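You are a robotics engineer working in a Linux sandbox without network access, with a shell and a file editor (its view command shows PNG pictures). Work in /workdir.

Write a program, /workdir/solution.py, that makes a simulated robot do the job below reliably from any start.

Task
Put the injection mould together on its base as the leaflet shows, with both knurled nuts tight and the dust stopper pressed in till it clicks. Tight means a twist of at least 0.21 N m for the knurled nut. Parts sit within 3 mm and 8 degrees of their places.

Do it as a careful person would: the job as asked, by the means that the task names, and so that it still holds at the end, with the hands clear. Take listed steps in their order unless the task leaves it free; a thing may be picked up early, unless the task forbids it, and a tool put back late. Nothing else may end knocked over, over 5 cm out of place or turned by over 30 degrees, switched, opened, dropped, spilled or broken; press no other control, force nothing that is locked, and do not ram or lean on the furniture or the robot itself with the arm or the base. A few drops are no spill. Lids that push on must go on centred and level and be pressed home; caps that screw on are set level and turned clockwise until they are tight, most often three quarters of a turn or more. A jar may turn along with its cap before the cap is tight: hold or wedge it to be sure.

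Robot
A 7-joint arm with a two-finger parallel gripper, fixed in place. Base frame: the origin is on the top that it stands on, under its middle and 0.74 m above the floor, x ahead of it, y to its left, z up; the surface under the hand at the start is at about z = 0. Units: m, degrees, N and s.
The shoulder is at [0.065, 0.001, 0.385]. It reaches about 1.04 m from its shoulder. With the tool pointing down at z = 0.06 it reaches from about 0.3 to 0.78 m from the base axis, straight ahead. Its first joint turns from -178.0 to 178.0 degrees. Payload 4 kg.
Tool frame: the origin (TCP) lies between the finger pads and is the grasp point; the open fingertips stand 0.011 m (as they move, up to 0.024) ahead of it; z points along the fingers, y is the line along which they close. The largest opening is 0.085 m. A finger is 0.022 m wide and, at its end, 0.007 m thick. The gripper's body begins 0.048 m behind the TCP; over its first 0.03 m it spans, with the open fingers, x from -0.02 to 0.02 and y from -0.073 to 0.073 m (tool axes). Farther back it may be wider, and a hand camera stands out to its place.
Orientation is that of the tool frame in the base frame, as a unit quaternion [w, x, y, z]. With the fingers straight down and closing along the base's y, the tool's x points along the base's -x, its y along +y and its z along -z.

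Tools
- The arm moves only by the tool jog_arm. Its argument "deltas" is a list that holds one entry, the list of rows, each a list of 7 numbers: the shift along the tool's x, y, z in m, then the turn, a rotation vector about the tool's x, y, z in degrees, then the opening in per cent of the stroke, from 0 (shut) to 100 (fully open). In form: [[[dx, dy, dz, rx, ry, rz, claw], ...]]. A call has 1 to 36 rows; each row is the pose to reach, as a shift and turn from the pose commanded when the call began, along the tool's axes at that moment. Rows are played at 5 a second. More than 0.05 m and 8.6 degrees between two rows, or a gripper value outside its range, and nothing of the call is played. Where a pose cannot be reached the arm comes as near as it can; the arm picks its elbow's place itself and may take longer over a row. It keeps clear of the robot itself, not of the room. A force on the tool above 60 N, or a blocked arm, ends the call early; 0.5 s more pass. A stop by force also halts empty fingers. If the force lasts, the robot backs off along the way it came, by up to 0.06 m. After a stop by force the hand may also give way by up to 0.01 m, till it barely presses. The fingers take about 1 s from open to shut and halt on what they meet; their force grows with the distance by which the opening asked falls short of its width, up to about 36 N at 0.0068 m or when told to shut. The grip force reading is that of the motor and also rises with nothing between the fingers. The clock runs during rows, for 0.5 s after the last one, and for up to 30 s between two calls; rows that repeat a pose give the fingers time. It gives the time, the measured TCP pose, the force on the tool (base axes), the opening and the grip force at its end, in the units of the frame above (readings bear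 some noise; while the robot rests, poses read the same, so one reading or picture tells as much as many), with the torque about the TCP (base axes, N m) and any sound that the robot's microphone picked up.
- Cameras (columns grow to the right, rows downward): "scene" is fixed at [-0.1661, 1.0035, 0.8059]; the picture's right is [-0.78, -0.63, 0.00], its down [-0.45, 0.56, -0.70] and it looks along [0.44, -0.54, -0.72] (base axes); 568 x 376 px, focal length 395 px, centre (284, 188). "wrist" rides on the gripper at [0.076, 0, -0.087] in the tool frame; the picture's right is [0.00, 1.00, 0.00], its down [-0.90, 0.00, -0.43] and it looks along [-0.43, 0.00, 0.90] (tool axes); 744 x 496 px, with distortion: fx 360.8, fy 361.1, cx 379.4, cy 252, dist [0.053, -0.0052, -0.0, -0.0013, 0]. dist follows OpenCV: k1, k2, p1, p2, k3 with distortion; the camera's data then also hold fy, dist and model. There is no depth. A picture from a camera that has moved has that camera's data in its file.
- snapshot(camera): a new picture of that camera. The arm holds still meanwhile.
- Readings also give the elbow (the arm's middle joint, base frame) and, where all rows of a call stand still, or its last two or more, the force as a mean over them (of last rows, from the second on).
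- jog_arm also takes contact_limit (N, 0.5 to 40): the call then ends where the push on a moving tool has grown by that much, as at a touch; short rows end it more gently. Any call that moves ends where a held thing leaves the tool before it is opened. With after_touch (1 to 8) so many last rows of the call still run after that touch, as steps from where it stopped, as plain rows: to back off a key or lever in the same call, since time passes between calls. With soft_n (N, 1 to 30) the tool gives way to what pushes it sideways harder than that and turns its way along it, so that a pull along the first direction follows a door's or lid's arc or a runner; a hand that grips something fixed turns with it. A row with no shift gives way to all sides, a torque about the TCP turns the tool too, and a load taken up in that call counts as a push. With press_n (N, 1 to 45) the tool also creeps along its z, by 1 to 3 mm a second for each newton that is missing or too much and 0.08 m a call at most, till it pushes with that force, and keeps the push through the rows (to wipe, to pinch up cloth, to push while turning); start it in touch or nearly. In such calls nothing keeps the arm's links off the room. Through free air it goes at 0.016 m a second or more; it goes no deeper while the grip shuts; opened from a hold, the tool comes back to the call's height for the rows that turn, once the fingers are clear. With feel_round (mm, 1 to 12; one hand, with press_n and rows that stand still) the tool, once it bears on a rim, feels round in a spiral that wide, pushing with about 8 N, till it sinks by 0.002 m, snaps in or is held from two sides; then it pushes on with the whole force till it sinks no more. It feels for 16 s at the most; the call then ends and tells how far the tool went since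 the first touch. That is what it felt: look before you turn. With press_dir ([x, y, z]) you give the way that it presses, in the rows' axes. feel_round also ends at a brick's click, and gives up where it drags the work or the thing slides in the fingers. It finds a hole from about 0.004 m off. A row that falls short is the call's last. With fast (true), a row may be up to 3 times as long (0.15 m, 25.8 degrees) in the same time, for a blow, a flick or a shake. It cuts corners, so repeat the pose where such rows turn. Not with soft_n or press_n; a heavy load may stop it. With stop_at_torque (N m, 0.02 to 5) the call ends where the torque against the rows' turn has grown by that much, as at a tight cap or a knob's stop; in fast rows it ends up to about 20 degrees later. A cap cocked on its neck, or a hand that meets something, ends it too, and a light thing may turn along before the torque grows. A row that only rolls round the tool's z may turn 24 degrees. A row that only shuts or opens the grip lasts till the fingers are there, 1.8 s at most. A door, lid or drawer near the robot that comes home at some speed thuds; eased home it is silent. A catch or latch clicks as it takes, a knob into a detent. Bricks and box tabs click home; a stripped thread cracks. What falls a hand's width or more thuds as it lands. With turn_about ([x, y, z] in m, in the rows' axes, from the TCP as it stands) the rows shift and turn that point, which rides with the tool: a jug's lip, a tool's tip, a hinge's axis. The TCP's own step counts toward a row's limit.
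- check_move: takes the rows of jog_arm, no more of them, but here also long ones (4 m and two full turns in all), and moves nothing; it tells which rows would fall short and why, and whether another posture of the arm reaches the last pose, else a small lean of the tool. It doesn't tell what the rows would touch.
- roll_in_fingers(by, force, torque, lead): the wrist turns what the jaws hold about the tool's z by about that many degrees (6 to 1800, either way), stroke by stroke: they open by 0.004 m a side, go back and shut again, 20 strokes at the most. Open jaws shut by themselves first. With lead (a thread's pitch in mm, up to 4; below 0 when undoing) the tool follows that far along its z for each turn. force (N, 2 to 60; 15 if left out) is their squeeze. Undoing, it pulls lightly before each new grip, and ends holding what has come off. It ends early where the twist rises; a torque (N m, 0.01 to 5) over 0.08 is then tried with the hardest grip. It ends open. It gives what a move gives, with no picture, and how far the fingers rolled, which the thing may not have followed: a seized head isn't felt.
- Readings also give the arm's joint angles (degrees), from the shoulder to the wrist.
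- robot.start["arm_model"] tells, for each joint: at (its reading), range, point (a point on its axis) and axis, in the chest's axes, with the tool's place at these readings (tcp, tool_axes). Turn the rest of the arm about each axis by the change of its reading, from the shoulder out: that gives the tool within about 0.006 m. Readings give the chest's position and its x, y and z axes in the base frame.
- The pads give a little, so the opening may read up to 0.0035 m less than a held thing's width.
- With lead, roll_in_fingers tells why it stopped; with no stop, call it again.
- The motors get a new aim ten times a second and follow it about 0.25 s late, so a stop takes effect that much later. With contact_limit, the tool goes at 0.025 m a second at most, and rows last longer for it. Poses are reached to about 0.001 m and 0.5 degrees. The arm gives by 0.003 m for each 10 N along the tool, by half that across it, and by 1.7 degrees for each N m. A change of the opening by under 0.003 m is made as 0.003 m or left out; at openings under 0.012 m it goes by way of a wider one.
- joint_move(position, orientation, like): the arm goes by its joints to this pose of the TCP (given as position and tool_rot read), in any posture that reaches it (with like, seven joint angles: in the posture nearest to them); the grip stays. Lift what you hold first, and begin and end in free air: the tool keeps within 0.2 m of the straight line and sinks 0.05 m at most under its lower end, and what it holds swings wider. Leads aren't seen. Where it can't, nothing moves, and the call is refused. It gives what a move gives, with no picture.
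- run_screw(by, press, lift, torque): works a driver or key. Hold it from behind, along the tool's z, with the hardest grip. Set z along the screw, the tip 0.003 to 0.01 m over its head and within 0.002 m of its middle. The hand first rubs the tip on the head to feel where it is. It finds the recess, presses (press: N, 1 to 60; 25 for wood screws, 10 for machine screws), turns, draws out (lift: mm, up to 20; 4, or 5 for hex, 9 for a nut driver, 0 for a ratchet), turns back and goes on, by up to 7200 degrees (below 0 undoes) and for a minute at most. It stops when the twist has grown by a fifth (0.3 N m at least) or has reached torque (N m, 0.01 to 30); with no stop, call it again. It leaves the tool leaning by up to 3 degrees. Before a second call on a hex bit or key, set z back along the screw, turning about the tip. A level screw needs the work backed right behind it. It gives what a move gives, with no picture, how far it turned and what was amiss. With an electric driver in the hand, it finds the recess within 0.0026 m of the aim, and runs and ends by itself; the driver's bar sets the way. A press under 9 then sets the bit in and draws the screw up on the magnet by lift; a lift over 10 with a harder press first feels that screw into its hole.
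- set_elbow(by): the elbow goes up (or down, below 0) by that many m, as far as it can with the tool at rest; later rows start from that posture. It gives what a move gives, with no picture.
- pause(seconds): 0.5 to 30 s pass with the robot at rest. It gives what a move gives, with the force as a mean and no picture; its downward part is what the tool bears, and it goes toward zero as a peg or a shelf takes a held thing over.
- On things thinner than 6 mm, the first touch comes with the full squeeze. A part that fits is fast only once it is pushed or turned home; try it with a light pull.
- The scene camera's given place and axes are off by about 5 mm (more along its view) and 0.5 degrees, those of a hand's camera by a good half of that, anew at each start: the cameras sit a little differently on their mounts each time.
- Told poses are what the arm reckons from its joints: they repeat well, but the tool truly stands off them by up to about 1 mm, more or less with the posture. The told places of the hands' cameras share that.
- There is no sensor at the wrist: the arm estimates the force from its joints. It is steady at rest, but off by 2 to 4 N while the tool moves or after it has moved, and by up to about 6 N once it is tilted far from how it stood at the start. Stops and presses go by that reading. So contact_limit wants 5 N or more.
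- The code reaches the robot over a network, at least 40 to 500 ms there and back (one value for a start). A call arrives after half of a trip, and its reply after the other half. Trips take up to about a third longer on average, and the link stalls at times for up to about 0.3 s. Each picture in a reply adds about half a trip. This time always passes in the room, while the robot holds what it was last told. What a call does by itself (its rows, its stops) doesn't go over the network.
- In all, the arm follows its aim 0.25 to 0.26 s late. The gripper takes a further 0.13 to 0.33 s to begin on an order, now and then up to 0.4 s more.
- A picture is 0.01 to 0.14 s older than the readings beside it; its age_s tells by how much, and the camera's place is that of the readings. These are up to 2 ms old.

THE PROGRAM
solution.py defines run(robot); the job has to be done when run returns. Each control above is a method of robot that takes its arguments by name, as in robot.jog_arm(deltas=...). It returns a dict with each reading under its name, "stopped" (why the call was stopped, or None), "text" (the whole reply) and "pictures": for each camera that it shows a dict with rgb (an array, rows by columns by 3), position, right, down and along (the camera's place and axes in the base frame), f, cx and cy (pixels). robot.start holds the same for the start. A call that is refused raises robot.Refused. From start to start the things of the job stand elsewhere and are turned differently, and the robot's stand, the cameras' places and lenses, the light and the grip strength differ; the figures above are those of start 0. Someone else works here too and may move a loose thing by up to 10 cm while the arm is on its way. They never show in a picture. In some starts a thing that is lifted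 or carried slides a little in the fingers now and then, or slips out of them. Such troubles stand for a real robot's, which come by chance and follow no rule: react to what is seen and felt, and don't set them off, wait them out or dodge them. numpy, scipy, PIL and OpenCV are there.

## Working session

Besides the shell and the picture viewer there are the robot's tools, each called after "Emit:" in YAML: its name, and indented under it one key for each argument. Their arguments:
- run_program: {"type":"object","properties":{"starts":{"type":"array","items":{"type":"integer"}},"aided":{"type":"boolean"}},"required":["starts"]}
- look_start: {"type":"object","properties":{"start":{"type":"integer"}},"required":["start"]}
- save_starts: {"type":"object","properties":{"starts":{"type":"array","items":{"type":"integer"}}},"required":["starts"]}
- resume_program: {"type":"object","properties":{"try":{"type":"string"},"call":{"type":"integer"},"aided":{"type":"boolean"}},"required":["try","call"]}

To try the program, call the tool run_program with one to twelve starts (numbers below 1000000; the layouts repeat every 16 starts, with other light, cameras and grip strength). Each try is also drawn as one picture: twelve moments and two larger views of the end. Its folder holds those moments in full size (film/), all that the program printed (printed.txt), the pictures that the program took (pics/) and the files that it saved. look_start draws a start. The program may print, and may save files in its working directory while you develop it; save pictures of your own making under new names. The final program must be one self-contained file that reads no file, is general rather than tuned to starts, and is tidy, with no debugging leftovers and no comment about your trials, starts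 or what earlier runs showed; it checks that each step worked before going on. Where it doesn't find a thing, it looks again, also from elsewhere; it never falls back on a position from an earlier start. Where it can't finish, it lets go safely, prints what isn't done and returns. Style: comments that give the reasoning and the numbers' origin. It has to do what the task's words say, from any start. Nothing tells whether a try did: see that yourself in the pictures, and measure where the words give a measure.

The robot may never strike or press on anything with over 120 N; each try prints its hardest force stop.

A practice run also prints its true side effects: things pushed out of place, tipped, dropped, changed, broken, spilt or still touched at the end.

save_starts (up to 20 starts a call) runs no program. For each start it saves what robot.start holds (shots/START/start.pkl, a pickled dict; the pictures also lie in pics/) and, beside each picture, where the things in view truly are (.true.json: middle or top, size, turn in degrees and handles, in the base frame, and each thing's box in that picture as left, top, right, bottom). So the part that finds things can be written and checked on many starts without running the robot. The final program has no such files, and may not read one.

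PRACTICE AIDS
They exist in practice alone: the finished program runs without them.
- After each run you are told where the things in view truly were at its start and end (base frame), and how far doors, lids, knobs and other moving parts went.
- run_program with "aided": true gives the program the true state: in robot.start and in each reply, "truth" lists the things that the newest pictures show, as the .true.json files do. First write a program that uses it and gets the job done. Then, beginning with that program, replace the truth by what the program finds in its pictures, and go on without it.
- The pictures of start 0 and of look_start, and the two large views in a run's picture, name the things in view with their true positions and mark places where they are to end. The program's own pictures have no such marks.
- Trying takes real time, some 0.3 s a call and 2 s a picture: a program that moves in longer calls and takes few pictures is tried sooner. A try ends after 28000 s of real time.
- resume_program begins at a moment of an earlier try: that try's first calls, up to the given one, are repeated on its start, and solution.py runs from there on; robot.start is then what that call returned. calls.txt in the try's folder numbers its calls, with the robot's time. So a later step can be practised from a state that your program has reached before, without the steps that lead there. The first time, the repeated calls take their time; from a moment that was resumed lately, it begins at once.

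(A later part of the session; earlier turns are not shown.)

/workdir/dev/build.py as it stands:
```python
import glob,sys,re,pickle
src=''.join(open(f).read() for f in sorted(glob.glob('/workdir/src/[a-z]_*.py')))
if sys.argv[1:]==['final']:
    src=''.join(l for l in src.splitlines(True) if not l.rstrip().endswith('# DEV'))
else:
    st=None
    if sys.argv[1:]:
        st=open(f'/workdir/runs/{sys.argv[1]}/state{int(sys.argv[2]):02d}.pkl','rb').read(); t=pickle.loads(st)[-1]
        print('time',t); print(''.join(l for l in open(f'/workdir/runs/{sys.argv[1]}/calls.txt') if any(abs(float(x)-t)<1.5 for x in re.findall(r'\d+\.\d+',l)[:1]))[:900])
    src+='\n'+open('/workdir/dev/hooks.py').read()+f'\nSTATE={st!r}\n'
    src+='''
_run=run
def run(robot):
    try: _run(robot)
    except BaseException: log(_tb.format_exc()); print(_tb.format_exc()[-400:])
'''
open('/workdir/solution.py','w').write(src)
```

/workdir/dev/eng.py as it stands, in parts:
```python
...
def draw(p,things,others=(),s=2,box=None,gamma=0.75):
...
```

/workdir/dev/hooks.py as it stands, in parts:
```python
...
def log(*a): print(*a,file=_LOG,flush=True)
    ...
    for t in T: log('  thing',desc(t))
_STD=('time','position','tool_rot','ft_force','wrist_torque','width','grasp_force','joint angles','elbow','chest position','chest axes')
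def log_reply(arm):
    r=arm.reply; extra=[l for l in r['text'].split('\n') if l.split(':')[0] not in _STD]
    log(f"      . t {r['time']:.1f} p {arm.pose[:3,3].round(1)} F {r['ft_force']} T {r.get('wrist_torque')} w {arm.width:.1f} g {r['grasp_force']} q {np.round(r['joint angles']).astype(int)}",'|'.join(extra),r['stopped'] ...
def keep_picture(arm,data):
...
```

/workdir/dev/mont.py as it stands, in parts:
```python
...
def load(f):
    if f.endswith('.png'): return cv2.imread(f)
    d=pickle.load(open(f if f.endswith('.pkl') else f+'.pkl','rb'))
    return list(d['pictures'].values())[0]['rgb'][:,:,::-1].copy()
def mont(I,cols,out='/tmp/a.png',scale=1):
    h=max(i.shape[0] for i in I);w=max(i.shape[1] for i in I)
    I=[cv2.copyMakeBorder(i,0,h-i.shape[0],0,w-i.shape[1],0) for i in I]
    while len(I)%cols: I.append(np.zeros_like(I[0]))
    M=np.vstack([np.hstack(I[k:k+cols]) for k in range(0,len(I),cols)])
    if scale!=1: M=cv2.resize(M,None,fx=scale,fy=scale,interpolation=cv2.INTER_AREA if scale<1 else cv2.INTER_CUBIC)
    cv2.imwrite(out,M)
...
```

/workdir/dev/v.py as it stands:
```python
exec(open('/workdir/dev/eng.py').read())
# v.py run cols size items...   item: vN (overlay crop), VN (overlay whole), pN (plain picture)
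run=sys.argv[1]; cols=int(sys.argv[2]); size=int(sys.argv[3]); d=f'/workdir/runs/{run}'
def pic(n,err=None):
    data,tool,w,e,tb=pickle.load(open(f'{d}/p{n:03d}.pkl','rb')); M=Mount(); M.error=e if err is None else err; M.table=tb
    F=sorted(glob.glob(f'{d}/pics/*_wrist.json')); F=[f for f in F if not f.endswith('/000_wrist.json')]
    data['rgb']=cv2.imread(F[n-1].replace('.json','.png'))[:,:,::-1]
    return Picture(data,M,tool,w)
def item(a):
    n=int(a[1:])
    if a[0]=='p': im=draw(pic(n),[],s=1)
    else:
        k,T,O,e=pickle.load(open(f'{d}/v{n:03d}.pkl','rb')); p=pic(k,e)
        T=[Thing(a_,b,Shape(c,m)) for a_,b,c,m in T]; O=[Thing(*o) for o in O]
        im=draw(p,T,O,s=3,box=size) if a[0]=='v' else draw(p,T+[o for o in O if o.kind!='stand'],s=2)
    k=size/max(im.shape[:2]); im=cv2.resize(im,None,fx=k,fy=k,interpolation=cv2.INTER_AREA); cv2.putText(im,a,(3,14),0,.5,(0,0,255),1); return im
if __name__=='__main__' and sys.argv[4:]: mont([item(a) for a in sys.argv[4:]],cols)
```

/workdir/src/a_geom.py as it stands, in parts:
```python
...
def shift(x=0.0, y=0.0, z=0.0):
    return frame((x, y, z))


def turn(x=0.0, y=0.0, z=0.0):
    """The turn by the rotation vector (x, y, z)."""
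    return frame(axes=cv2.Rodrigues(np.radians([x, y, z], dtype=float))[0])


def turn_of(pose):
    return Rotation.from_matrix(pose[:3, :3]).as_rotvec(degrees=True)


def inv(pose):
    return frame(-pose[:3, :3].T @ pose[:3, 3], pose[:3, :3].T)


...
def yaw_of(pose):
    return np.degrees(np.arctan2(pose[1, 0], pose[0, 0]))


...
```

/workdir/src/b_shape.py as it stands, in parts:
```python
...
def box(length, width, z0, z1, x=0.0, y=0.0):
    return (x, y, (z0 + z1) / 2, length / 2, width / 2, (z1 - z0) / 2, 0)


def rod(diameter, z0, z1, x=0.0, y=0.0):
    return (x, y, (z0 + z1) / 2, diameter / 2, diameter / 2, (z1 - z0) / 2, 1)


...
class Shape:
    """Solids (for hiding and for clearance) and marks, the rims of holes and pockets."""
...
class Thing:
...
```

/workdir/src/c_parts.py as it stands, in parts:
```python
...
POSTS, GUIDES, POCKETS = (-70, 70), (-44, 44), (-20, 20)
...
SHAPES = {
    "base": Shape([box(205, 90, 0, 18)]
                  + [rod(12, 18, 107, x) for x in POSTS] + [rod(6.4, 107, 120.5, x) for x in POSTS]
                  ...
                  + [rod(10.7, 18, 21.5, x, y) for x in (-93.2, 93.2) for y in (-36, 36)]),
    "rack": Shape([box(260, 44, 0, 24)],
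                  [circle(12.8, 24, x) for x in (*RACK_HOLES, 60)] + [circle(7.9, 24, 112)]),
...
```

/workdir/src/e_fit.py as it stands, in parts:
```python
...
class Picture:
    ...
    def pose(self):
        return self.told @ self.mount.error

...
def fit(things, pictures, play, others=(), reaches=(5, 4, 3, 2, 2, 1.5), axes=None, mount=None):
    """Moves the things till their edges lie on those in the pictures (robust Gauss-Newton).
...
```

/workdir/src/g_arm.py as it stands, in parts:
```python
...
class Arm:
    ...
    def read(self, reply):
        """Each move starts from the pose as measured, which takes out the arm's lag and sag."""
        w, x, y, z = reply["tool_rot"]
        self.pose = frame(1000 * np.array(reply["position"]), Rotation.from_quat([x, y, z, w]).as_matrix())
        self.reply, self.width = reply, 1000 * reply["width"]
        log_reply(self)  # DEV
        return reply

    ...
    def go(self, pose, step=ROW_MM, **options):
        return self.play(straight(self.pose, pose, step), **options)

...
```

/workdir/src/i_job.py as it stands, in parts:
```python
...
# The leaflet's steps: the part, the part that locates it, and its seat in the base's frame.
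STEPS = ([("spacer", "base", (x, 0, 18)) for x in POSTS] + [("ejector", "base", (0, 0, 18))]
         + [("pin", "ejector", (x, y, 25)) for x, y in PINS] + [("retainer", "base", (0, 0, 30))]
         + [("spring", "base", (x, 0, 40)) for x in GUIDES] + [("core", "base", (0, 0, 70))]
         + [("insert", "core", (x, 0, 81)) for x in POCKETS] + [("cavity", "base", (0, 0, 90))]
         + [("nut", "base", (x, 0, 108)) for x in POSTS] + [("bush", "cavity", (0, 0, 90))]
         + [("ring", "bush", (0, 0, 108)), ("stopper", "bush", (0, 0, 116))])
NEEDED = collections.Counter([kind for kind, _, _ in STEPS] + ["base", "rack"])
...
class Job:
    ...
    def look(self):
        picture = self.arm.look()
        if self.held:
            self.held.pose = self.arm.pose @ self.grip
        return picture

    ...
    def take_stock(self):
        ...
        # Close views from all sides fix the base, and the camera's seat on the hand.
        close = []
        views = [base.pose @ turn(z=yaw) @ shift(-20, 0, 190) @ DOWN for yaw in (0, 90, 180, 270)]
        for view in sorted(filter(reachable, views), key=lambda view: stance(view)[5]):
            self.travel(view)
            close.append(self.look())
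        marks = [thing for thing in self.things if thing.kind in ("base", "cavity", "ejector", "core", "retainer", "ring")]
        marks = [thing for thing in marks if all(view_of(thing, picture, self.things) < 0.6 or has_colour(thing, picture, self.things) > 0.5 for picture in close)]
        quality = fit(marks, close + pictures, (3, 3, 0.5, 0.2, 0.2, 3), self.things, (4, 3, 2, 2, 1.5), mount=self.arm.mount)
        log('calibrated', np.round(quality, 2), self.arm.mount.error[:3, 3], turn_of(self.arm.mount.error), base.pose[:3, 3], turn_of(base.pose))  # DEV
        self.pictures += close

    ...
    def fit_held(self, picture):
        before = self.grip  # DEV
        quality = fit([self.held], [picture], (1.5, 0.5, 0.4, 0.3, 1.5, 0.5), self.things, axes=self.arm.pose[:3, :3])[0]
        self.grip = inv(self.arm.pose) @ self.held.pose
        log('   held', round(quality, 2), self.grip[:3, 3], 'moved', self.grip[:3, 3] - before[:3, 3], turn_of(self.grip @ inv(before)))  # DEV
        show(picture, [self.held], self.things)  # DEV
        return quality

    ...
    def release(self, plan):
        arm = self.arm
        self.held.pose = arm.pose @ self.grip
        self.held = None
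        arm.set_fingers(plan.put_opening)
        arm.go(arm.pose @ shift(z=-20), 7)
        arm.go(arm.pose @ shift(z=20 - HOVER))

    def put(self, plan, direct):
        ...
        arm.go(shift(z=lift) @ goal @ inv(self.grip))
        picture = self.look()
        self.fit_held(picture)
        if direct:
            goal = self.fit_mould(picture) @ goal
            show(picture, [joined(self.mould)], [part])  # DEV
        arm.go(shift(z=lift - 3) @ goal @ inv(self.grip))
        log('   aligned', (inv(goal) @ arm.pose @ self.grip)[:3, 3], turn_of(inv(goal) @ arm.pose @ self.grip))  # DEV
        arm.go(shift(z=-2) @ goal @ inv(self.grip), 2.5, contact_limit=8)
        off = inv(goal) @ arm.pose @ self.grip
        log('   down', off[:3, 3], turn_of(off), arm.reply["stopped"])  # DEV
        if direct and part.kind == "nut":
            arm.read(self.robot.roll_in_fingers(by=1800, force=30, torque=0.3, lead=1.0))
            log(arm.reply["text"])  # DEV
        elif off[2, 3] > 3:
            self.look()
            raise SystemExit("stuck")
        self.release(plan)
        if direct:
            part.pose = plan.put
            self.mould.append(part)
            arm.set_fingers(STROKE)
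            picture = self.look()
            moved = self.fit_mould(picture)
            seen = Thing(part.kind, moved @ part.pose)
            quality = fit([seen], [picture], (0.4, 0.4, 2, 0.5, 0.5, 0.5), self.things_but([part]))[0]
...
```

```bash
cd /workdir; cat runs/009_start7/log.txt | cut -c1-250 | sed -n '/calibrated/,$p' | head -120
```

```text
calibrated [0.86 0.89 0.57 0.84 0.76 0.89] [-0.87 -0.5   0.44] [0.17 0.24 0.25] [476.73 185.81   0.78] [ 0.29 -0.05 -0.05]
===== spacer (-70, 0, 18)
      . t 53.7 p [495.2 184.6 190.6] F [1.0, 0.7, 1.9] T [-0.14, 0.09, 0.1] w 85.1 g 0.1 q [ 10  38 -20  98  17  46 143] mean force: [1.11, 0.75, 1.93]|joints allow a turn about the tool's z of: [360.0, -70.0] 
 plan spacer    136.3  312.8  25.9 yaw   47 tilt   0 m 0.79 direct True stance [321.16  76.17  59.97   0.12  -0.13 -28.7 ] put [392.2   27.97  78.82   0.23  -0.18 -28.02] 56 68 68
      . t 58.3 p [137.3 311.8 129.3] F [-0.4, 2.1, 2.7] T [-0.33, -0.15, -0.04] w 85.1 g 0.1 q [ 89  33  17 130 -28  20   0] joints allow a turn about the tool's z of: [140.0, -280.0] 
      . picture 15
   refit spacer    135.9  313.1  25.8 yaw   47 tilt   0 m 0.76 edges 0.76 moved [-0.32  0.38 -0.04]
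   refit spacer     21.7  262.0  25.9 yaw  126 tilt   0 m 0.77 edges 0.77 moved [ 0.08  0.32 -0.03]
      . view 1
 plan spacer    135.9  313.1  25.8 yaw   47 tilt   0 m 0.76 direct True stance [321.33  76.25  59.93   0.11  -0.15 -28.79] put [392.2   27.97  78.82   0.23  -0.18 -28.02] 56 68 68
      . t 59.7 p [135.7 313.1 129.1] F [0.3, 0.9, 3.2] T [-0.05, -0.1, 0.09] w 68.3 g 0.2 q [ 89  33  17 130 -29  20   0] joints allow a turn about the tool's z of: [140.0, -280.0] 
      . t 61.0 p [135.7 313.1 129.2] F [0.3, 0.8, 3.0] T [-0.03, -0.1, 0.08] w 68.3 g 0.0 q [ 89  33  17 130 -29  20   0] mean force: [0.3, 0.78, 3.14]|joints allow a turn about the tool's z of: [140.0, -280.0] 
      . t 64.5 p [136.  313.5  65.8] F [0.9, 1.5, 3.4] T [-0.37, 0.15, 0.15] w 68.3 g 0.1 q [ 80  44   5 131 -33   6   4] joints allow a turn about the tool's z of: [220.0, -280.0] 
      . t 66.0 p [135.7 313.3  60.1] F [0.3, 1.3, 3.3] T [-0.24, 0.01, 0.11] w 68.3 g 0.1 q [ 79  45   4 131 -33   5   5] joints allow a turn about the tool's z of: [220.0, -280.0] 
      . t 68.0 p [136. 313.  60.] F [1.0, 1.4, 3.2] T [-0.31, 0.1, 0.06] w 56.1 g 40.8 q [ 79  45   4 131 -33   5   5] mean force: [0.7, 1.2, 3.38]|joints allow a turn about the tool's z of: [220.0, -280.0] 
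   grasp 56.099999999999994 off [0.   0.   0.07]
      . t 69.9 p [135.8 312.9  80. ] F [1.5, 1.7, 0.2] T [-0.31, 0.15, -0.06] w 56.1 g 40.9 q [ 81  41   7 131 -33   9   4] joints allow a turn about the tool's z of: [220.0, -280.0] 
      . t 71.0 p [136.  312.7 110.6] F [0.7, 1.0, 0.1] T [-0.22, 0.06, 0.07] w 56.1 g 40.4 q [ 86  36  13 131 -30  16   2] joints allow a turn about the tool's z of: [160.0, -280.0] 
      . picture 16
   held 0.83 [ 0.32  0.05 60.48] moved [0.32 0.05 0.3 ] [-0.03  0.14  0.01]
      . view 2
      . t 74.0 p [406.  185.1 204.6] F [0.7, 2.1, 1.6] T [-0.35, 0.12, 0.09] w 56.1 g 40.2 q [ 55  31  38 115 -28  44   0] joints allow a turn about the tool's z of: [210.0, -270.0] 
      . t 75.1 p [406.2 185.7 189.9] F [0.2, 1.6, 0.6] T [-0.36, 0.06, 0.13] w 56.1 g 40.3 q [ 54  33  37 115 -30  42   1] joints allow a turn about the tool's z of: [210.0, -270.0] 
      . picture 17
   held 0.84 [-0.18  0.17 60.19] moved [-0.5   0.11 -0.29] [ 0.01 -0.41  0.13]
      . view 3
   mould 0.58 [-0.1  -0.29 -0.11] [-0.  -0.   0.1]
      . view 4
      . t 76.5 p [406.8 185.3 187. ] F [1.7, 1.0, 0.8] T [-0.2, 0.24, 0.08] w 56.1 g 40.6 q [ 54  33  37 116 -30  40   2] joints allow a turn about the tool's z of: [210.0, -270.0] 
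   aligned [  0.71   0.42 108.22] [-0.2  -0.25  0.28]
      . t 81.8 p [406.5 185.3 133.3] F [-1.3, 1.5, -0.2] T [-0.28, -0.12, 0.03] w 56.1 g 40.1 q [ 49  39  30 118 -36  32   7] joints allow a turn about the tool's z of: [210.0, -270.0] 
      . t 87.1 p [406.2 185.1  80.1] F [0.6, 1.8, 3.7] T [-0.24, 0.11, 0.15] w 56.1 g 40.8 q [ 44  45  22 119 -42  23  12] joints allow a turn about the tool's z of: [210.0, -270.0] 
      . t 88.3 p [406.2 185.2  80.4] F [0.2, 0.9, -1.0] T [-0.21, 0.09, 0.09] w 56.1 g 40.5 q [ 44  45  22 118 -42  24  12] joints allow a turn about the tool's z of: [210.0, -270.0]|stopped in row 2: the force on the tool changed by as much as was a
   down [-0.23 -0.1   1.62] [-0.09 -0.03 -0.29] stopped in row 2: the force on the tool changed by as much as was asked; the commanded pose now lies on the row's line, as far along as the tool got
      . t 90.0 p [406.3 185.2  80. ] F [0.6, 1.3, 1.9] T [-0.24, 0.07, 0.14] w 68.6 g 0.1 q [ 44  45  22 118 -42  24  12] mean force: [0.73, 1.36, 1.43]|joints allow a turn about the tool's z of: [210.0, -270.0] 
      . t 91.4 p [406.4 184.7  99.8] F [-0.2, 1.3, 1.2] T [-0.11, -0.09, 0.02] w 68.6 g 0.0 q [ 45  43  25 118 -40  27  10] joints allow a turn about the tool's z of: [210.0, -270.0] 
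      . t 92.7 p [405.8 184.9 149.9] F [1.3, 1.1, 2.5] T [-0.18, 0.13, 0.01] w 68.6 g 0.1 q [ 50  37  31 117 -33  34   4] joints allow a turn about the tool's z of: [210.0, -270.0] 
      . t 94.3 p [405.9 184.9 150. ] F [1.8, 1.7, 2.5] T [-0.28, 0.19, -0.02] w 85.1 g 0.1 q [ 50  37  31 117 -33  34   4] mean force: [1.58, 1.78, 2.48]|joints allow a turn about the tool's z of: [210.0, -270.0] 
      . picture 18
   mould 0.62 [-0.67 -0.41 -0.01] [-0.01  0.01 -0.02]
   seated 0.76 [0.23 0.05 0.79] [-0.13  0.06 -0.13]
      . view 5
===== spacer (70, 0, 18)
      . t 95.9 p [405.9 184.9 150. ] F [1.7, 1.7, 2.4] T [-0.28, 0.18, -0.02] w 85.1 g 0.1 q [ 50  37  31 117 -33  34   4] mean force: [1.61, 1.76, 2.46]|joints allow a turn about the tool's z of: [210.0, -270.0] 
 plan spacer     21.7  262.0  25.9 yaw  126 tilt   0 m 0.77 direct True stance [414.52 108.87  58.16  -8.98  28.59  17.19] put [673.81  15.83  77.06   8.45  28.74 -15.81] 56 68 68
      . t 101.1 p [ -2.8 296.2 118.8] F [0.8, 1.5, 2.2] T [-0.03, 0.17, 0.04] w 85.1 g 0.1 q [111  48   1 106   9  56   9] joints allow a turn about the tool's z of: [0.0, -230.0] 
      . picture 19
   refit spacer     21.0  262.0  25.9 yaw  126 tilt   0 m 0.68 edges 0.68 moved [-0.74  0.01 -0.03]
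   refit spring    444.2  265.4  14.8 yaw   -0 tilt   0 m 0.65 edges 0.65 moved [-1.38  0.31 -0.03]
   refit core      389.9   27.4   9.7 yaw  155 tilt   0 m 0.85 edges 0.85 moved [-2.34  1.26 -0.07]
      . view 6
 plan spacer     21.0  262.0  25.9 yaw  126 tilt   0 m 0.68 direct True stance [414.73 108.85  58.13  -8.84  28.58  16.96] put [673.81  15.83  77.06   8.45  28.74 -15.81] 56 68 68
      . t 103.6 p [ -4.2 295.6 118.7] F [-0.2, 1.6, 3.3] T [0.08, 0.0, 0.04] w 68.3 g 0.1 q [111  48   1 106   9  56   9] joints allow a turn about the tool's z of: [0.0, -230.0] 
      . t 104.9 p [ -4.2 295.6 118.8] F [-0.2, 1.5, 3.4] T [0.09, 0.0, 0.05] w 68.3 g 0.0 q [111  48   1 106   9  56   9] mean force: [-0.23, 1.64, 3.33]|joints allow a turn about the tool's z of: [0.0, -230.0] 
      . t 108.3 p [ 15.4 270.2  63. ] F [-0.4, 1.4, 3.2] T [-0.08, 0.03, 0.23] w 68.3 g 0.1 q [110  53   2 112  10  44   8] joints allow a turn about the tool's z of: [0.0, -220.0] 
      . t 109.8 p [ 16.1 267.2  57.9] F [-0.2, -0.2, 2.6] T [0.17, -0.05, 0.11] w 68.3 g 0.0 q [110  54   2 112  10  43   8] joints allow a turn about the tool's z of: [0.0, -220.0] 
      . t 111.7 p [ 16.3 267.7  58. ] F [-1.0, -0.1, 3.2] T [0.2, -0.06, 0.23] w 56.1 g 40.1 q [110  54   2 112  10  43   8] mean force: [-0.62, -0.11, 3.14]|joints allow a turn about the tool's z of: [0.0, -220.0] 
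   grasp 56.099999999999994 off [-0.32  0.54  0.03]
      . t 113.6 p [ 16.3 267.1  78.1] F [-0.8, 1.4, 0.7] T [-0.03, -0.12, -0.04] w 56.1 g 40.4 q [110  51   2 113  10  45   8] joints allow a turn about the tool's z of: [0.0, -230.0] 
      . t 114.6 p [ 16.5 267.2 107.9] F [-1.2, 2.6, 0.5] T [-0.12, -0.19, 0.01] w 56.1 g 40.7 q [109  47   1 113  10  49   9] joints allow a turn about the tool's z of: [10.0, -230.0] 
      . picture 20
   held 0.89 [22.    0.38 54.04] moved [-0.68  0.38  0.07] [-0.02  0.13  0.14]
      . view 7
      . t 119.8 p [554.7 185.  202.8] F [-0.2, 1.3, -0.3] T [-0.15, -0.02, 0.33] w 56.1 g 40.3 q [ 24  64  24  46 -26 103  -6] joints allow a turn about the tool's z of: [180.0, -200.0] 
      . t 120.8 p [555.  186.2 187.6] F [1.0, 2.3, -0.6] T [-0.33, 0.1, 0.28] w 56.1 g 41.4 q [ 23  66  23  46 -26 102  -6] joints allow a turn about the tool's z of: [180.0, -200.0] 
      . picture 21
   held 0.74 [22.03  0.15 54.42] moved [ 0.03 -0.23  0.38] [ 0.   -0.53 -0.06]
      . view 8
   mould 0.5 [ 0.03 -0.36 -0.16] [-0.03  0.02  0.02]
      . view 9
      . t 122.2 p [554.2 185.6 185.1] F [1.1, 0.7, -1.2] T [0.01, 0.08, 0.23] w 56.1 g 40.4 q [ 24  65  24  47 -26 100  -5] joints allow a turn about the tool's z of: [180.0, -200.0] 
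   aligned [ -0.26   0.97 108.25] [0.08 0.08 0.1 ]
      . t 127.5 p [554.1 185.  131.2] F [-1.6, 0.7, -1.9] T [0.02, 0.32, 0.17] w 56.1 g 40.7 q [ 24  69  24  49 -27  95  -4] joints allow a turn about the tool's z of: [180.0, -200.0] 
      . t 130.2 p [554.3 185.2 111.7] F [-0.6, 0.4, -0.6] T [-0.02, -0.05, 0.06] w 56.1 g 40.6 q [ 24  71  24  49 -27  94  -4] joints allow a turn about the tool's z of: [180.0, -200.0]|stopped in row 10: the force on the tool changed by as much as w
   down [-0.09  0.25 34.84] [ 0.08 -0.03  0.1 ] stopped in row 10: the force on the tool changed by as much as was asked; the commanded pose now lies on the row's line, as far along as the tool got
      . picture 22
Traceback (most recent call last):
  File "solution.py", line 1196, in run
    try: _run(robot)
         ~~~~^^^^^^^
  File "solution.py", line 1162, in run
    job.run()
    ~~~~~~~^^
  File "solution.py", line 1156, in run
    self.put(plan, direct)
    ~~~~~~~~^^^^^^^^^^^^^^
  File "solution.py", line 1133, in put
    raise SystemExit("stuck")
SystemExit: stuck
```

```bash
cd /workdir; cat > dev/m8.py <<'E'
import sys; sys.argv=['','009_start7','1','100']
exec(open('/workdir/dev/v.py').read())
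L,m,r,err,tb,_=pickle.load(open(d+'/state00.pkl','rb'))
W=[Thing(k,p) for k,p,_ in L]; base=W[m[0]]
P=[pic(n,err) for n in range(11,15)]
base.pose=shift(*base.pose[:2,3])@turn(z=yaw_of(base.pose))
D=dict(l=205,w=90,h=20,ph=108,sd=6.4,sh=121,gh=70,hd=10.7,hh=23.5,hx=93.2,hy=36)
def mk(D):
    g=D.get
    return Shape([box(g('l'),g('w'),0,g('h'))]+[rod(12,g('h'),g('ph'),x) for x in POSTS]+[rod(g('sd'),g('ph'),g('sh'),x) for x in POSTS]+[rod(8,g('h'),g('gh'),x) for x in GUIDES]+[rod(g('hd'),g('h'),g('hh'),x*g('hx'),y*g('hy')) for x in(-1,1) for y in(-1,1)])
def q(D):
    t=Thing('base',base.pose.copy(),mk(D)); return fit([t],P,(1,1,.01,.01,.01,.5),[],(3,2,1.5))[0],t
for it in range(2):
  for k in D:
    st=np.arange(-3,3.1,.5)*(0.4 if k in('sd','hd','hx','hy') else 1)*(0.5 if it else 1)
    sc=[q({**D,k:D[k]+s})[0] for s in st]; D[k]=round(D[k]+st[np.argmax(sc)],2)
  print(D,max(sc))
t=q(D)[1]; print(t.pose[:3,3])
mont([draw(p,[t],s=3,box=760) for p in P[:2]],2)
E
python dev/m8.py
```

```text
{'l': np.float64(203.5), 'w': np.float64(88.5), 'h': np.float64(20.0), 'ph': np.float64(107.0), 'sd': np.float64(6.0), 'sh': np.float64(121.0), 'gh': np.float64(69.0), 'hd': np.float64(9.9), 'hh': np.float64(24.0), 'hx': np.float64(93.0), 'hy': np.float64(36.0)} 0.6232123844179923
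{'l': np.float64(203.5), 'w': np.float64(88.5), 'h': np.float64(20.0), 'ph': np.float64(107.0), 'sd': np.float64(6.0), 'sh': np.float64(120.75), 'gh': np.float64(67.5), 'hd': np.float64(9.9), 'hh': np.float64(24.25), 'hx': np.float64(93.0), 'hy': np.float64(36.1)} 0.6246749668943071
[476.6  185.45  -0.  ]
```

View /tmp/a.png

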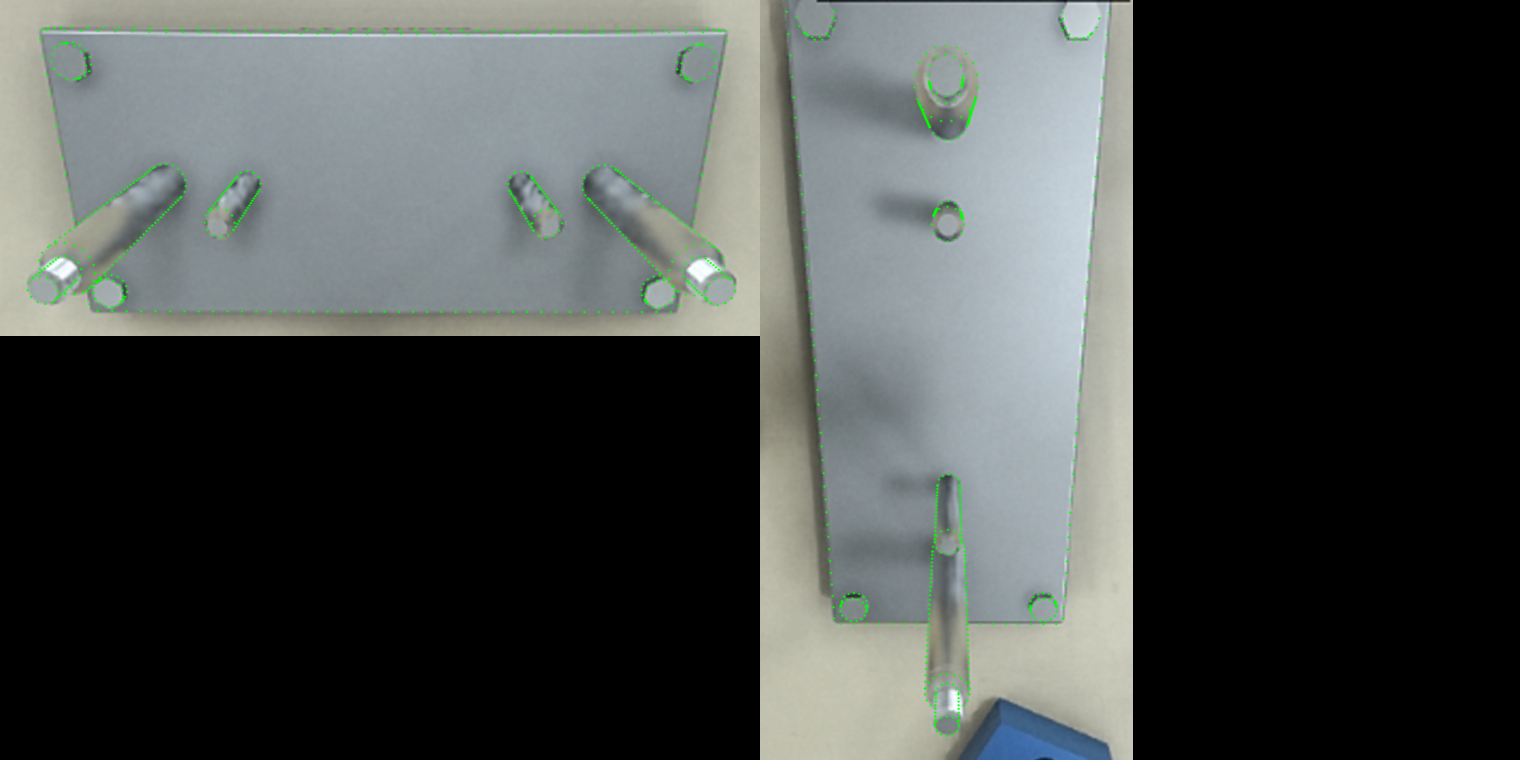

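```bash
cd /workdir; python - <<'E'
s=open('dev/m8.py').read()
s=s.replace("box(g('l'),g('w'),0,g('h'))","box(g('l'),g('w'),0,18.7)").replace("for k in D:","for k in ('l','w'):").replace("D=dict(l=205,w=90,h=20,ph=108,sd=6.4,sh=121,gh=70,hd=10.7,hh=23.5,hx=93.2,hy=36)","D=dict(l=206,w=90,h=20,ph=107,sd=6,sh=121,gh=68,hd=10,hh=24,hx=93,hy=36)").replace("D[k]=round","print(np.round(sc,2)); D[k]=round")
open('dev/m8.py','w').write(s)
s=open('src/c_parts.py').read()
a=s.index('    "base": Shape'); b=s.index('    "rack": Shape')
s=s[:a]+'''    "base": Shape([box(205.4, 89.8, 0, 18.7)]  # up to the chamfer; the top is at 20
                  + [rod(12, 20, 107, x) for x in POSTS] + [rod(6, 107, 121, x) for x in POSTS]
                  + [rod(8, 20, 68, x) for x in GUIDES]
                  + [rod(10, 20, 24, x, y) for x in (-93, 93) for y in (-36, 36)]),
'''+s[b:]
open('src/c_parts.py','w').write(s)
s=open('src/i_job.py').read()
for a,b in (('(x, 0, 18)','(x, 0, 20)'),('(0, 0, 18)','(0, 0, 20)'),('(x, y, 25)','(x, y, 27)'),('(0, 0, 30)','(0, 0, 32)'),('(x, 0, 40)','(x, 0, 42)'),('(0, 0, 70)','(0, 0, 72)'),('(x, 0, 81)','(x, 0, 83)'),('(0, 0, 90)','(0, 0, 92)'),('(x, 0, 108)','(x, 0, 110)'),('(0, 0, 108)','(0, 0, 110)'),('(0, 0, 116)','(0, 0, 118)')): s=s.replace(a,b)
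s=s.replace("(3, 3, 0.5, 0.2, 0.2, 3)","(3, 3, 0.3, 0.03, 0.03, 3)")
a=s.index("        arm.go(shift(z=-2) @ goal"); b=s.index("        self.release(plan)")
s=s[:a]+'''        hops = [(0, 0), (0, 0)] + [(0.6 * np.cos(k * 2.4) * (1 + k / 5), 0.6 * np.sin(k * 2.4) * (1 + k / 5)) for k in range(8)]
        for hop in hops:
            aim = shift(*hop) @ goal @ inv(self.grip)
            off = inv(goal) @ arm.pose @ self.grip
            if off[2, 3] < lift - 5:
                arm.go(shift(z=off[2, 3] + 2.5) @ aim)
            arm.go(shift(z=-3) @ aim, 2.5, contact_limit=10)
            off = inv(goal) @ arm.pose @ self.grip
            log('   down', np.round(hop, 1), off[:3, 3], turn_of(off), bool(arm.reply["stopped"]))  # DEV
            if off[2, 3] < 3 or part.kind in ("nut", "stopper"):
                break
        else:
            self.fit_held(self.look())
            raise SystemExit("stuck")
        if direct and part.kind == "nut":
            for _ in range(3):
                arm.read(self.robot.roll_in_fingers(by=1800, force=30, torque=0.3, lead=1.0))
                log(arm.reply["text"])  # DEV
                if arm.reply["stopped"]:
                    break
'''+s[b:]
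open('src/i_job.py','w').write(s)
s=open('dev/hooks.py').read()
s=s.replace("'chest axes')","'chest axes','mean force',\"joints allow a turn about the tool's z of\")").replace(",r['stopped'] or '')",")")
open('dev/hooks.py','w').write(s)
E
python dev/m8.py; python dev/build.py
```

```text
[0.58 0.59 0.59 0.6  0.6  0.59 0.58 0.57 0.56 0.56 0.56 0.56 0.56]
[0.55 0.58 0.6  0.61 0.62 0.62 0.6  0.59 0.58 0.55 0.53 0.52 0.51]
{'l': np.float64(205.0), 'w': np.float64(89.0), 'h': 20, 'ph': 107, 'sd': 6, 'sh': 121, 'gh': 68, 'hd': 10, 'hh': 24, 'hx': 93, 'hy': 36} 0.6189434246747868
[0.6  0.61 0.61 0.62 0.62 0.62 0.62 0.62 0.61 0.61 0.6  0.6  0.59]
[0.58 0.59 0.6  0.61 0.61 0.62 0.62 0.62 0.62 0.61 0.6  0.6  0.59]
{'l': np.float64(204.75), 'w': np.float64(89.25), 'h': 20, 'ph': 107, 'sd': 6, 'sh': 121, 'gh': 68, 'hd': 10, 'hh': 24, 'hx': 93, 'hy': 36} 0.6213499812800435
[476.61 185.5    0.  ]
```

Emit:
run_program:
  starts: [7]

```text
start 7: the program ran to its end; ended at 505 s after 291 calls; force stops 0; side effects: none; picture: runs/010_start7/film.png
truly, at the start (base frame, m): ejector plate middle [0.238, 0.339, 0.006], turned -66.0 degrees; retainer plate middle [0.428, 0.367, 0.005], turned -86.0 degrees; core plate middle [0.392, 0.026, 0.01], turned 155.0 degrees; cavity plate middle [0.238, 0.176, 0.009], turned -27.0 degrees; ejector pin middle [0.591, 0.306, 0.048], turned -3.0 degrees; ejector pin middle [0.631, 0.304, 0.048], turned -3.0 degrees; ejector pin middle [0.671, 0.302, 0.048], turned -3.0 degrees; ejector pin middle [0.711, 0.3, 0.048], turned -3.0 degrees; spacer block middle [0.136, 0.313, 0.026], turned 47.0 degrees; return spring middle [0.573, 0.412, 0.015], turned 112.0 degrees; core insert middle [0.883, 0.326, 0.01],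 turned -25.0 degrees; spacer block middle [0.021, 0.261, 0.026], turned 126.0 degrees; return spring middle [0.446, 0.265, 0.015], turned 142.0 degrees; core insert middle [0.529, 0.035, 0.01], turned 109.0 degrees; sprue bush middle [0.637, 0.413, 0.017], turned 67.0 degrees; locating ring middle [0.932, 0.139, 0.006], turned -8.0 degrees
truly, at the end (base frame, m): ejector plate middle [0.476, 0.185, 0.026], turned 180.0 degrees; retainer plate middle [0.476, 0.185, 0.037], turned 180.0 degrees; core plate middle [0.476, 0.185, 0.082], turned -180.0 degrees; cavity plate middle [0.238, 0.176, 0.009], turned -27.0 degrees; ejector pin middle [0.456, 0.174, 0.064], turned 1.0 degrees; ejector pin middle [0.456, 0.196, 0.064], turned 60.0 degrees; ejector pin middle [0.496, 0.174, 0.064], turned -14.0 degrees; ejector pin middle [0.496, 0.196, 0.064], turned 60.0 degrees; spacer block middle [0.406, 0.185, 0.046], turned 0.0 degrees; core insert middle [0.883, 0.326, 0.01], turned -25.0 degrees; spacer block middle [0.546, 0.185, 0.046], turned -1.0 degrees; core insert middle [0.456, 0.185, 0.092], turned -180.0 degrees; sprue bush middle [0.637, 0.413, 0.017], turned 67.0 degrees; locating ring middle [0.932, 0.139, 0.006], turned -8.0 degrees; knurled nut middle [0.656, 0.203, 0.008], turned -1.0 degrees; knurled nut middle [0.782, 0.193, 0.008], turned 98.0 degrees
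lf.pick(kind, self.mould[0].pose @ shift(*place))
                   ~~~~~~~~~^^^^^^^^^^^^^^^^^^^^^^^^^^^^^^^^^^^^^^^^^^
  File "solution.py", line 1070, in pick
    plan, direct = self.plan(part, seat)
                   ~~~~~~~~~^^^^^^^^^^^^
  File "solution.py", line 1060, in plan
    raise Trouble(f"no way to take hold of the {part.kind}")
<run_path>.Trouble: no way to take hold of the insert
```

```bash
cd /workdir; cat > dev/l.sh <<'E'
#!/bin/bash
# brief log
grep -v '^      \. \|refit\|^ plan\|thing ' /workdir/runs/$1/log.txt | tr -s ' ' | cut -c1-${2:-150}
E
chmod +x dev/l.sh; dev/l.sh 010_start7; grep -o 'sound.*' runs/010_start7/log.txt | sort | uniq -c
```

```text
calibrated [0.86 0.89 0.61 0.84 0.76 0.89] [-0.94 -0.53 0.22] [0.17 0.24 0.25] [476.85 185.74 0.17] [ 0.19 -0.18 -0.03]
===== spacer (-70, 0, 20)
 grasp 56.099999999999994 off [-1.22 0.49 0.91]
 held 0.83 [-0.94 0.11 61.14] moved [0.27 0.11 0.12] [-0.16 -0.33 0.46]
 held 0.86 [-1.69 0.42 60.83] moved [-0.75 0.31 -0.31] [-0.03 -0.28 0.01]
 mould 0.65 [-0.4 0.11 -0.04] [ 0.02 -0. 0.07]
 aligned [ 0.58 0.1 108.24] [-0.06 -0.24 0.06]
 down [0 0] [ 0.26 -0.2 -0.15] [-0.06 0.1 -0.17] False
 mould 0.69 [-0.12 0.09 -0.13] [0.03 0.01 0.03]
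 seated 0.79 [-0.01 0.14 0.18] [-0.07 0.11 0.1 ]
===== spacer (70, 0, 20)
 grasp 56.099999999999994 off [ 0.39 -0.13 0.93]
 held 0.88 [23.04 0.1 54.93] moved [-0.35 0.1 0.06] [ 0.06 0.14 -0.06]
 held 0.73 [22.65 -0.53 55.06] moved [-0.38 -0.63 0.14] [ 0.02 -0.42 -0.13]
 mould 0.54 [-0.04 0.14 -0.11] [ 0.01 0.01 -0.04]
 aligned [ 0.32 0.26 106.68] [-0.15 0.11 0.22]
 down [0 0] [0.12 0.27 0.06] [ 0.06 -0.01 -0.31] False
 mould 0.6 [ 0.02 -0.4 -0.36] [-0. 0.14 -0.01]
 seated 0.73 [-0.14 0.01 0.01] [-0.16 0.34 -0.16]
===== ejector (0, 0, 20)
 grasp 56.099999999999994 off [0.21 0.14 0.17]
 held 0.88 [ 0.33 -0.06 22.38] moved [ 0.12 -0.06 -0.4 ] [-0.1 -0. 0.15]
 held 0.85 [-0.07 -0.13 22.36] moved [-0.4 -0.07 -0.02] [ 0.01 -0.01 -0.09]
 mould 0.61 [-0.2 -0.11 -0.01] [ 0.02 0.07 -0.06]
 aligned [ 0.63 0.42 56.68] [-0.19 -0.1 0.15]
 down [0 0] [ 0.08 -0.2 0.08] [ 0.04 0.24 -0.42] False
 mould 0.67 [-0.19 -0.19 -0.04] [-0.02 0.1 -0.06]
 seated 0.88 [ 0.05 -0.18 0.08] [ 0.03 0.18 -0.46]
===== pin (-20, -11, 27)
 grasp 5.8999999999999995 off [-0.06 -0.12 0.31]
 held 0.67 [-0.63 -0.09 87.11] moved [-0.57 -0.09 -0.01] [-0.01 -0.05 0. ]
 held 0.77 [-0.57 -0.06 87.11] moved [0.06 0.03 0. ] [0.03 0. 0. ]
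 mould 0.65 [-0.04 -0.17 0.02] [-0.02 -0.03 -0.11]
 aligned [-0.17 0.29 12.5 ] [-0. -0.05 -0.06]
 down [0 0] [ 0.51 -0.03 -0.9 ] [-0. -0.05 -0.06] False
 mould 0.68 [ 0.01 -0.02 -0.15] [ 0.01 -0.02 -0.03]
 seated 0.56 [ 0.02 0.01 -1.07] [-0.11 0.09 -0. ]
===== pin (-20, 11, 27)
 grasp 5.8999999999999995 off [ 0.46 -0.34 0.4 ]
 held 0.67 [-0.23 -0.43 87.17] moved [-0.69 -0.43 -0.03] [ 0.02 0.19 -0. ]
 held 0.75 [ 0.1 0.17 87.18] moved [0.33 0.6 0. ] [0.01 0.13 0. ]
 mould 0.64 [ 0.13 -0.28 0.08] [-0.05 -0.01 -0.02]
 aligned [-1.08 -0.11 11.72] [-0.11 0.14 0.05]
 down [0 0] [ 0.51 -0.36 4.91] [-0.03 -0.59 0.05] True
 down [0 0] [-0.32 0.19 -1.18] [ 0.05 0.14 -0.44] False
 mould 0.68 [-0.04 -0.27 -0.01] [-0.07 0.01 0.02]
 seated 0.75 [-0.02 0.02 -0.16] [-0.02 0.03 0. ]
===== pin (20, -11, 27)
 grasp 5.8999999999999995 off [-0.43 -0.38 -0.43]
 held 0.64 [-0.81 -0.16 86.37] moved [-0.39 -0.16 -0. ] [-0.01 -0.07 0. ]
 held 0.76 [-0.82 -0.02 86.37] moved [-0.01 0.14 -0. ] [ 0.03 0.18 -0. ]
 mould 0.62 [ 0.07 -0.21 -0.09] [0. 0.03 0.03]
 aligned [ 0.3 0.18 12.13] [0.1 0.06 0.06]
 down [0 0] [ 0.31 0.26 -0.87] [-0.01 0.08 0.06] False
 mould 0.67 [ 0.02 -0.07 -0.14] [-0. 0.03 -0.04]
 seated 0.58 [ 0.04 -0.09 -1.16] [-0.12 0.11 -0. ]
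===== pin (20, 11, 27)
 grasp 5.8999999999999995 off [ 1.11 0.04 -0.14]
 held 0.71 [-8.23 -0.38 86.09] moved [-0.59 -0.38 -0. ] [0.05 0.61 0.02]
 held 0.78 [-8.32 -0.07 86.09] moved [-0.08 0.31 -0.01] [-0.02 0.21 -0.01]
 mould 0.68 [-0.06 -0.44 0.09] [-0.04 -0.01 -0.1 ]
 aligned [-0.31 -0.61 11.48] [-0.07 0.03 -0.38]
 down [0 0] [ 0.29 0.22 -1.72] [-0.02 -0.06 0.19] False
 mould 0.68 [ 0.12 -0.23 -0.09] [-0.04 0.02 0.01]
 seated 0.81 [ 0.01 0.01 -0.67] [-0. 0.08 0. ]
===== retainer (0, 0, 32)
 grasp 56.099999999999994 off [ 0.01 -0.15 0.67]
 held 0.87 [-0.33 -0.04 23.68] moved [-0.34 -0.04 0.2 ] [-0.09 -0.23 0.29]
 held 0.82 [ 0.11 0.26 23.45] moved [ 0.44 0.3 -0.23] [-0.03 -0.09 -0.02]
 mould 0.52 [-0.04 -0.19 -0.02] [-0.01 0.06 -0.03]
 aligned [ 0.32 0.48 45.1 ] [-0.19 0.33 -0.09]
 down [0 0] [ 0.36 -0.47 -0.1 ] [ 0.04 -0.01 -0.09] False
 mould 0.64 [-0.06 0.06 -0.06] [-0.03 0.11 -0.07]
 seated 0.8 [ 0.03 -0.06 -0.04] [ 0.04 0.09 -0.02]
===== spring (-44, 0, 42)
 grasp 15.5 off [-0.87 -0.83 0.42]
 held 0.8 [-3.85 0.35 43.18] moved [-0.48 0.35 -0.02] [ 0.05 -0.24 0. ]
 held 0.75 [-3.93 -0.04 43.18] moved [-0.08 -0.39 0. ] [-0.03 0.02 -0. ]
 mould 0.66 [ 0.03 -0.24 -0.22] [ 0.03 0.01 -0.02]
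 aligned [ 0.77 0. 32.27] [-0.55 -0.07 0.4 ]
 down [0 0] [-0.32 0.32 0.28] [ 0.25 0.04 -0.18] False
 mould 0.66 [ 0.06 -0. -0.02] [-0.01 0.04 0.02]
 seated 0.82 [-0.07 0.2 1.15] [-0.09 0.02 -0. ]
===== spring (44, 0, 42)
 grasp 14.9 off [-0.46 0.51 -0.07]
 held 0.76 [ 1.74 -0.16 42.67] moved [-0.29 -0.16 -0.04] [-0.04 -0.32 -0. ]
 held 0.73 [ 0.86 -0.33 42.58] moved [-0.89 -0.16 -0.09] [-0.02 -0.39 -0. ]
 mould 0.61 [0.03 0.06 0.05] [-0. 0.03 -0.15]
 aligned [-0.04 0.06 33.31] [-0.49 -0.05 0.3 ]
 down [0 0] [-0.62 0.36 -0.39] [ 0.09 -0.05 -0.16] False
 mould 0.65 [ 0.04 -0.32 0.03] [-0.03 0.09 -0.08]
 seated 0.77 [ 0.02 -0.02 0. ] [0.01 0.01 0. ]
===== core (0, 0, 72)
 grasp 56.099999999999994 off [0.22 0.64 0.49]
 held 0.73 [ 0.58 -0.4 23.58] moved [ 0.36 -0.4 -0.01] [ 0.06 -0.01 0.01]
 held 0.68 [ 0.23 0.06 23.48] moved [-0.35 0.46 -0.1 ] [ 0.06 -0.1 -0.01]
 mould 0.59 [-0.78 -0.02 -0.02] [-0. 0.02 0.08]
 aligned [-0.23 -0.37 54.58] [ 0.38 -0.07 -0.27]
 down [0 0] [ 0.81 -0.34 0.17] [-0.08 -0.07 0.07] False
 mould 0.66 [0.02 0.01 0.14] [-0. 0.04 0.12]
 seated 0.8 [0.04 0. 0.18] [-0.03 0.03 0.05]
===== insert (-20, 0, 83)
 grasp 20.8 off [ 0.01 -0.06 -0.55]
 held 0.68 [-0.22 0.02 37.03] moved [-0.23 0.02 -0.04] [-0.02 -0.24 0.15]
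 held 0.79 [-0.3 0.31 37.07] moved [-0.07 0.29 0.04] [ 0.03 -0.68 0.04]
 mould 0.67 [0.14 0.04 0.14] [-0.1 0.02 0.15]
 aligned [ 0.94 0.68 27.67] [0.29 0. 0.17]
 down [0 0] [-0.2 0.17 -1.13] [-0.27 0.25 0.17] False
 mould 0.69 [-0.05 0.04 0.1 ] [-0.16 0.02 0.07]
 seated 0.7 [ 0.32 -0.02 -1.02] [ 0.1 -0.12 0.15]
===== insert (20, 0, 83)
Traceback (most recent call last):
 File "solution.py", line 1207, in run
 try: _run(robot)
 ~~~~^^^^^^^
 File "solution.py", line 1173, in run
 job.run()
 ~~~~~~~^^
 File "solution.py", line 1166, in run
 plan, direct = self.pick(kind, self.mould[0].pose @ shift(*place))
 ~~~~~~~~~^^^^^^^^^^^^^^^^^^^^^^^^^^^^^^^^^^^^^^^^^^
 File "solution.py", line 1070, in pick
 plan, direct = self.plan(part, seat)
 ~~~~~~~~~^^^^^^^^^^^^
 File "solution.py", line 1060, in plan
 raise Trouble(f"no way to take hold of the {part.kind}")
<run_path>.Trouble: no way to take hold of the insert
```

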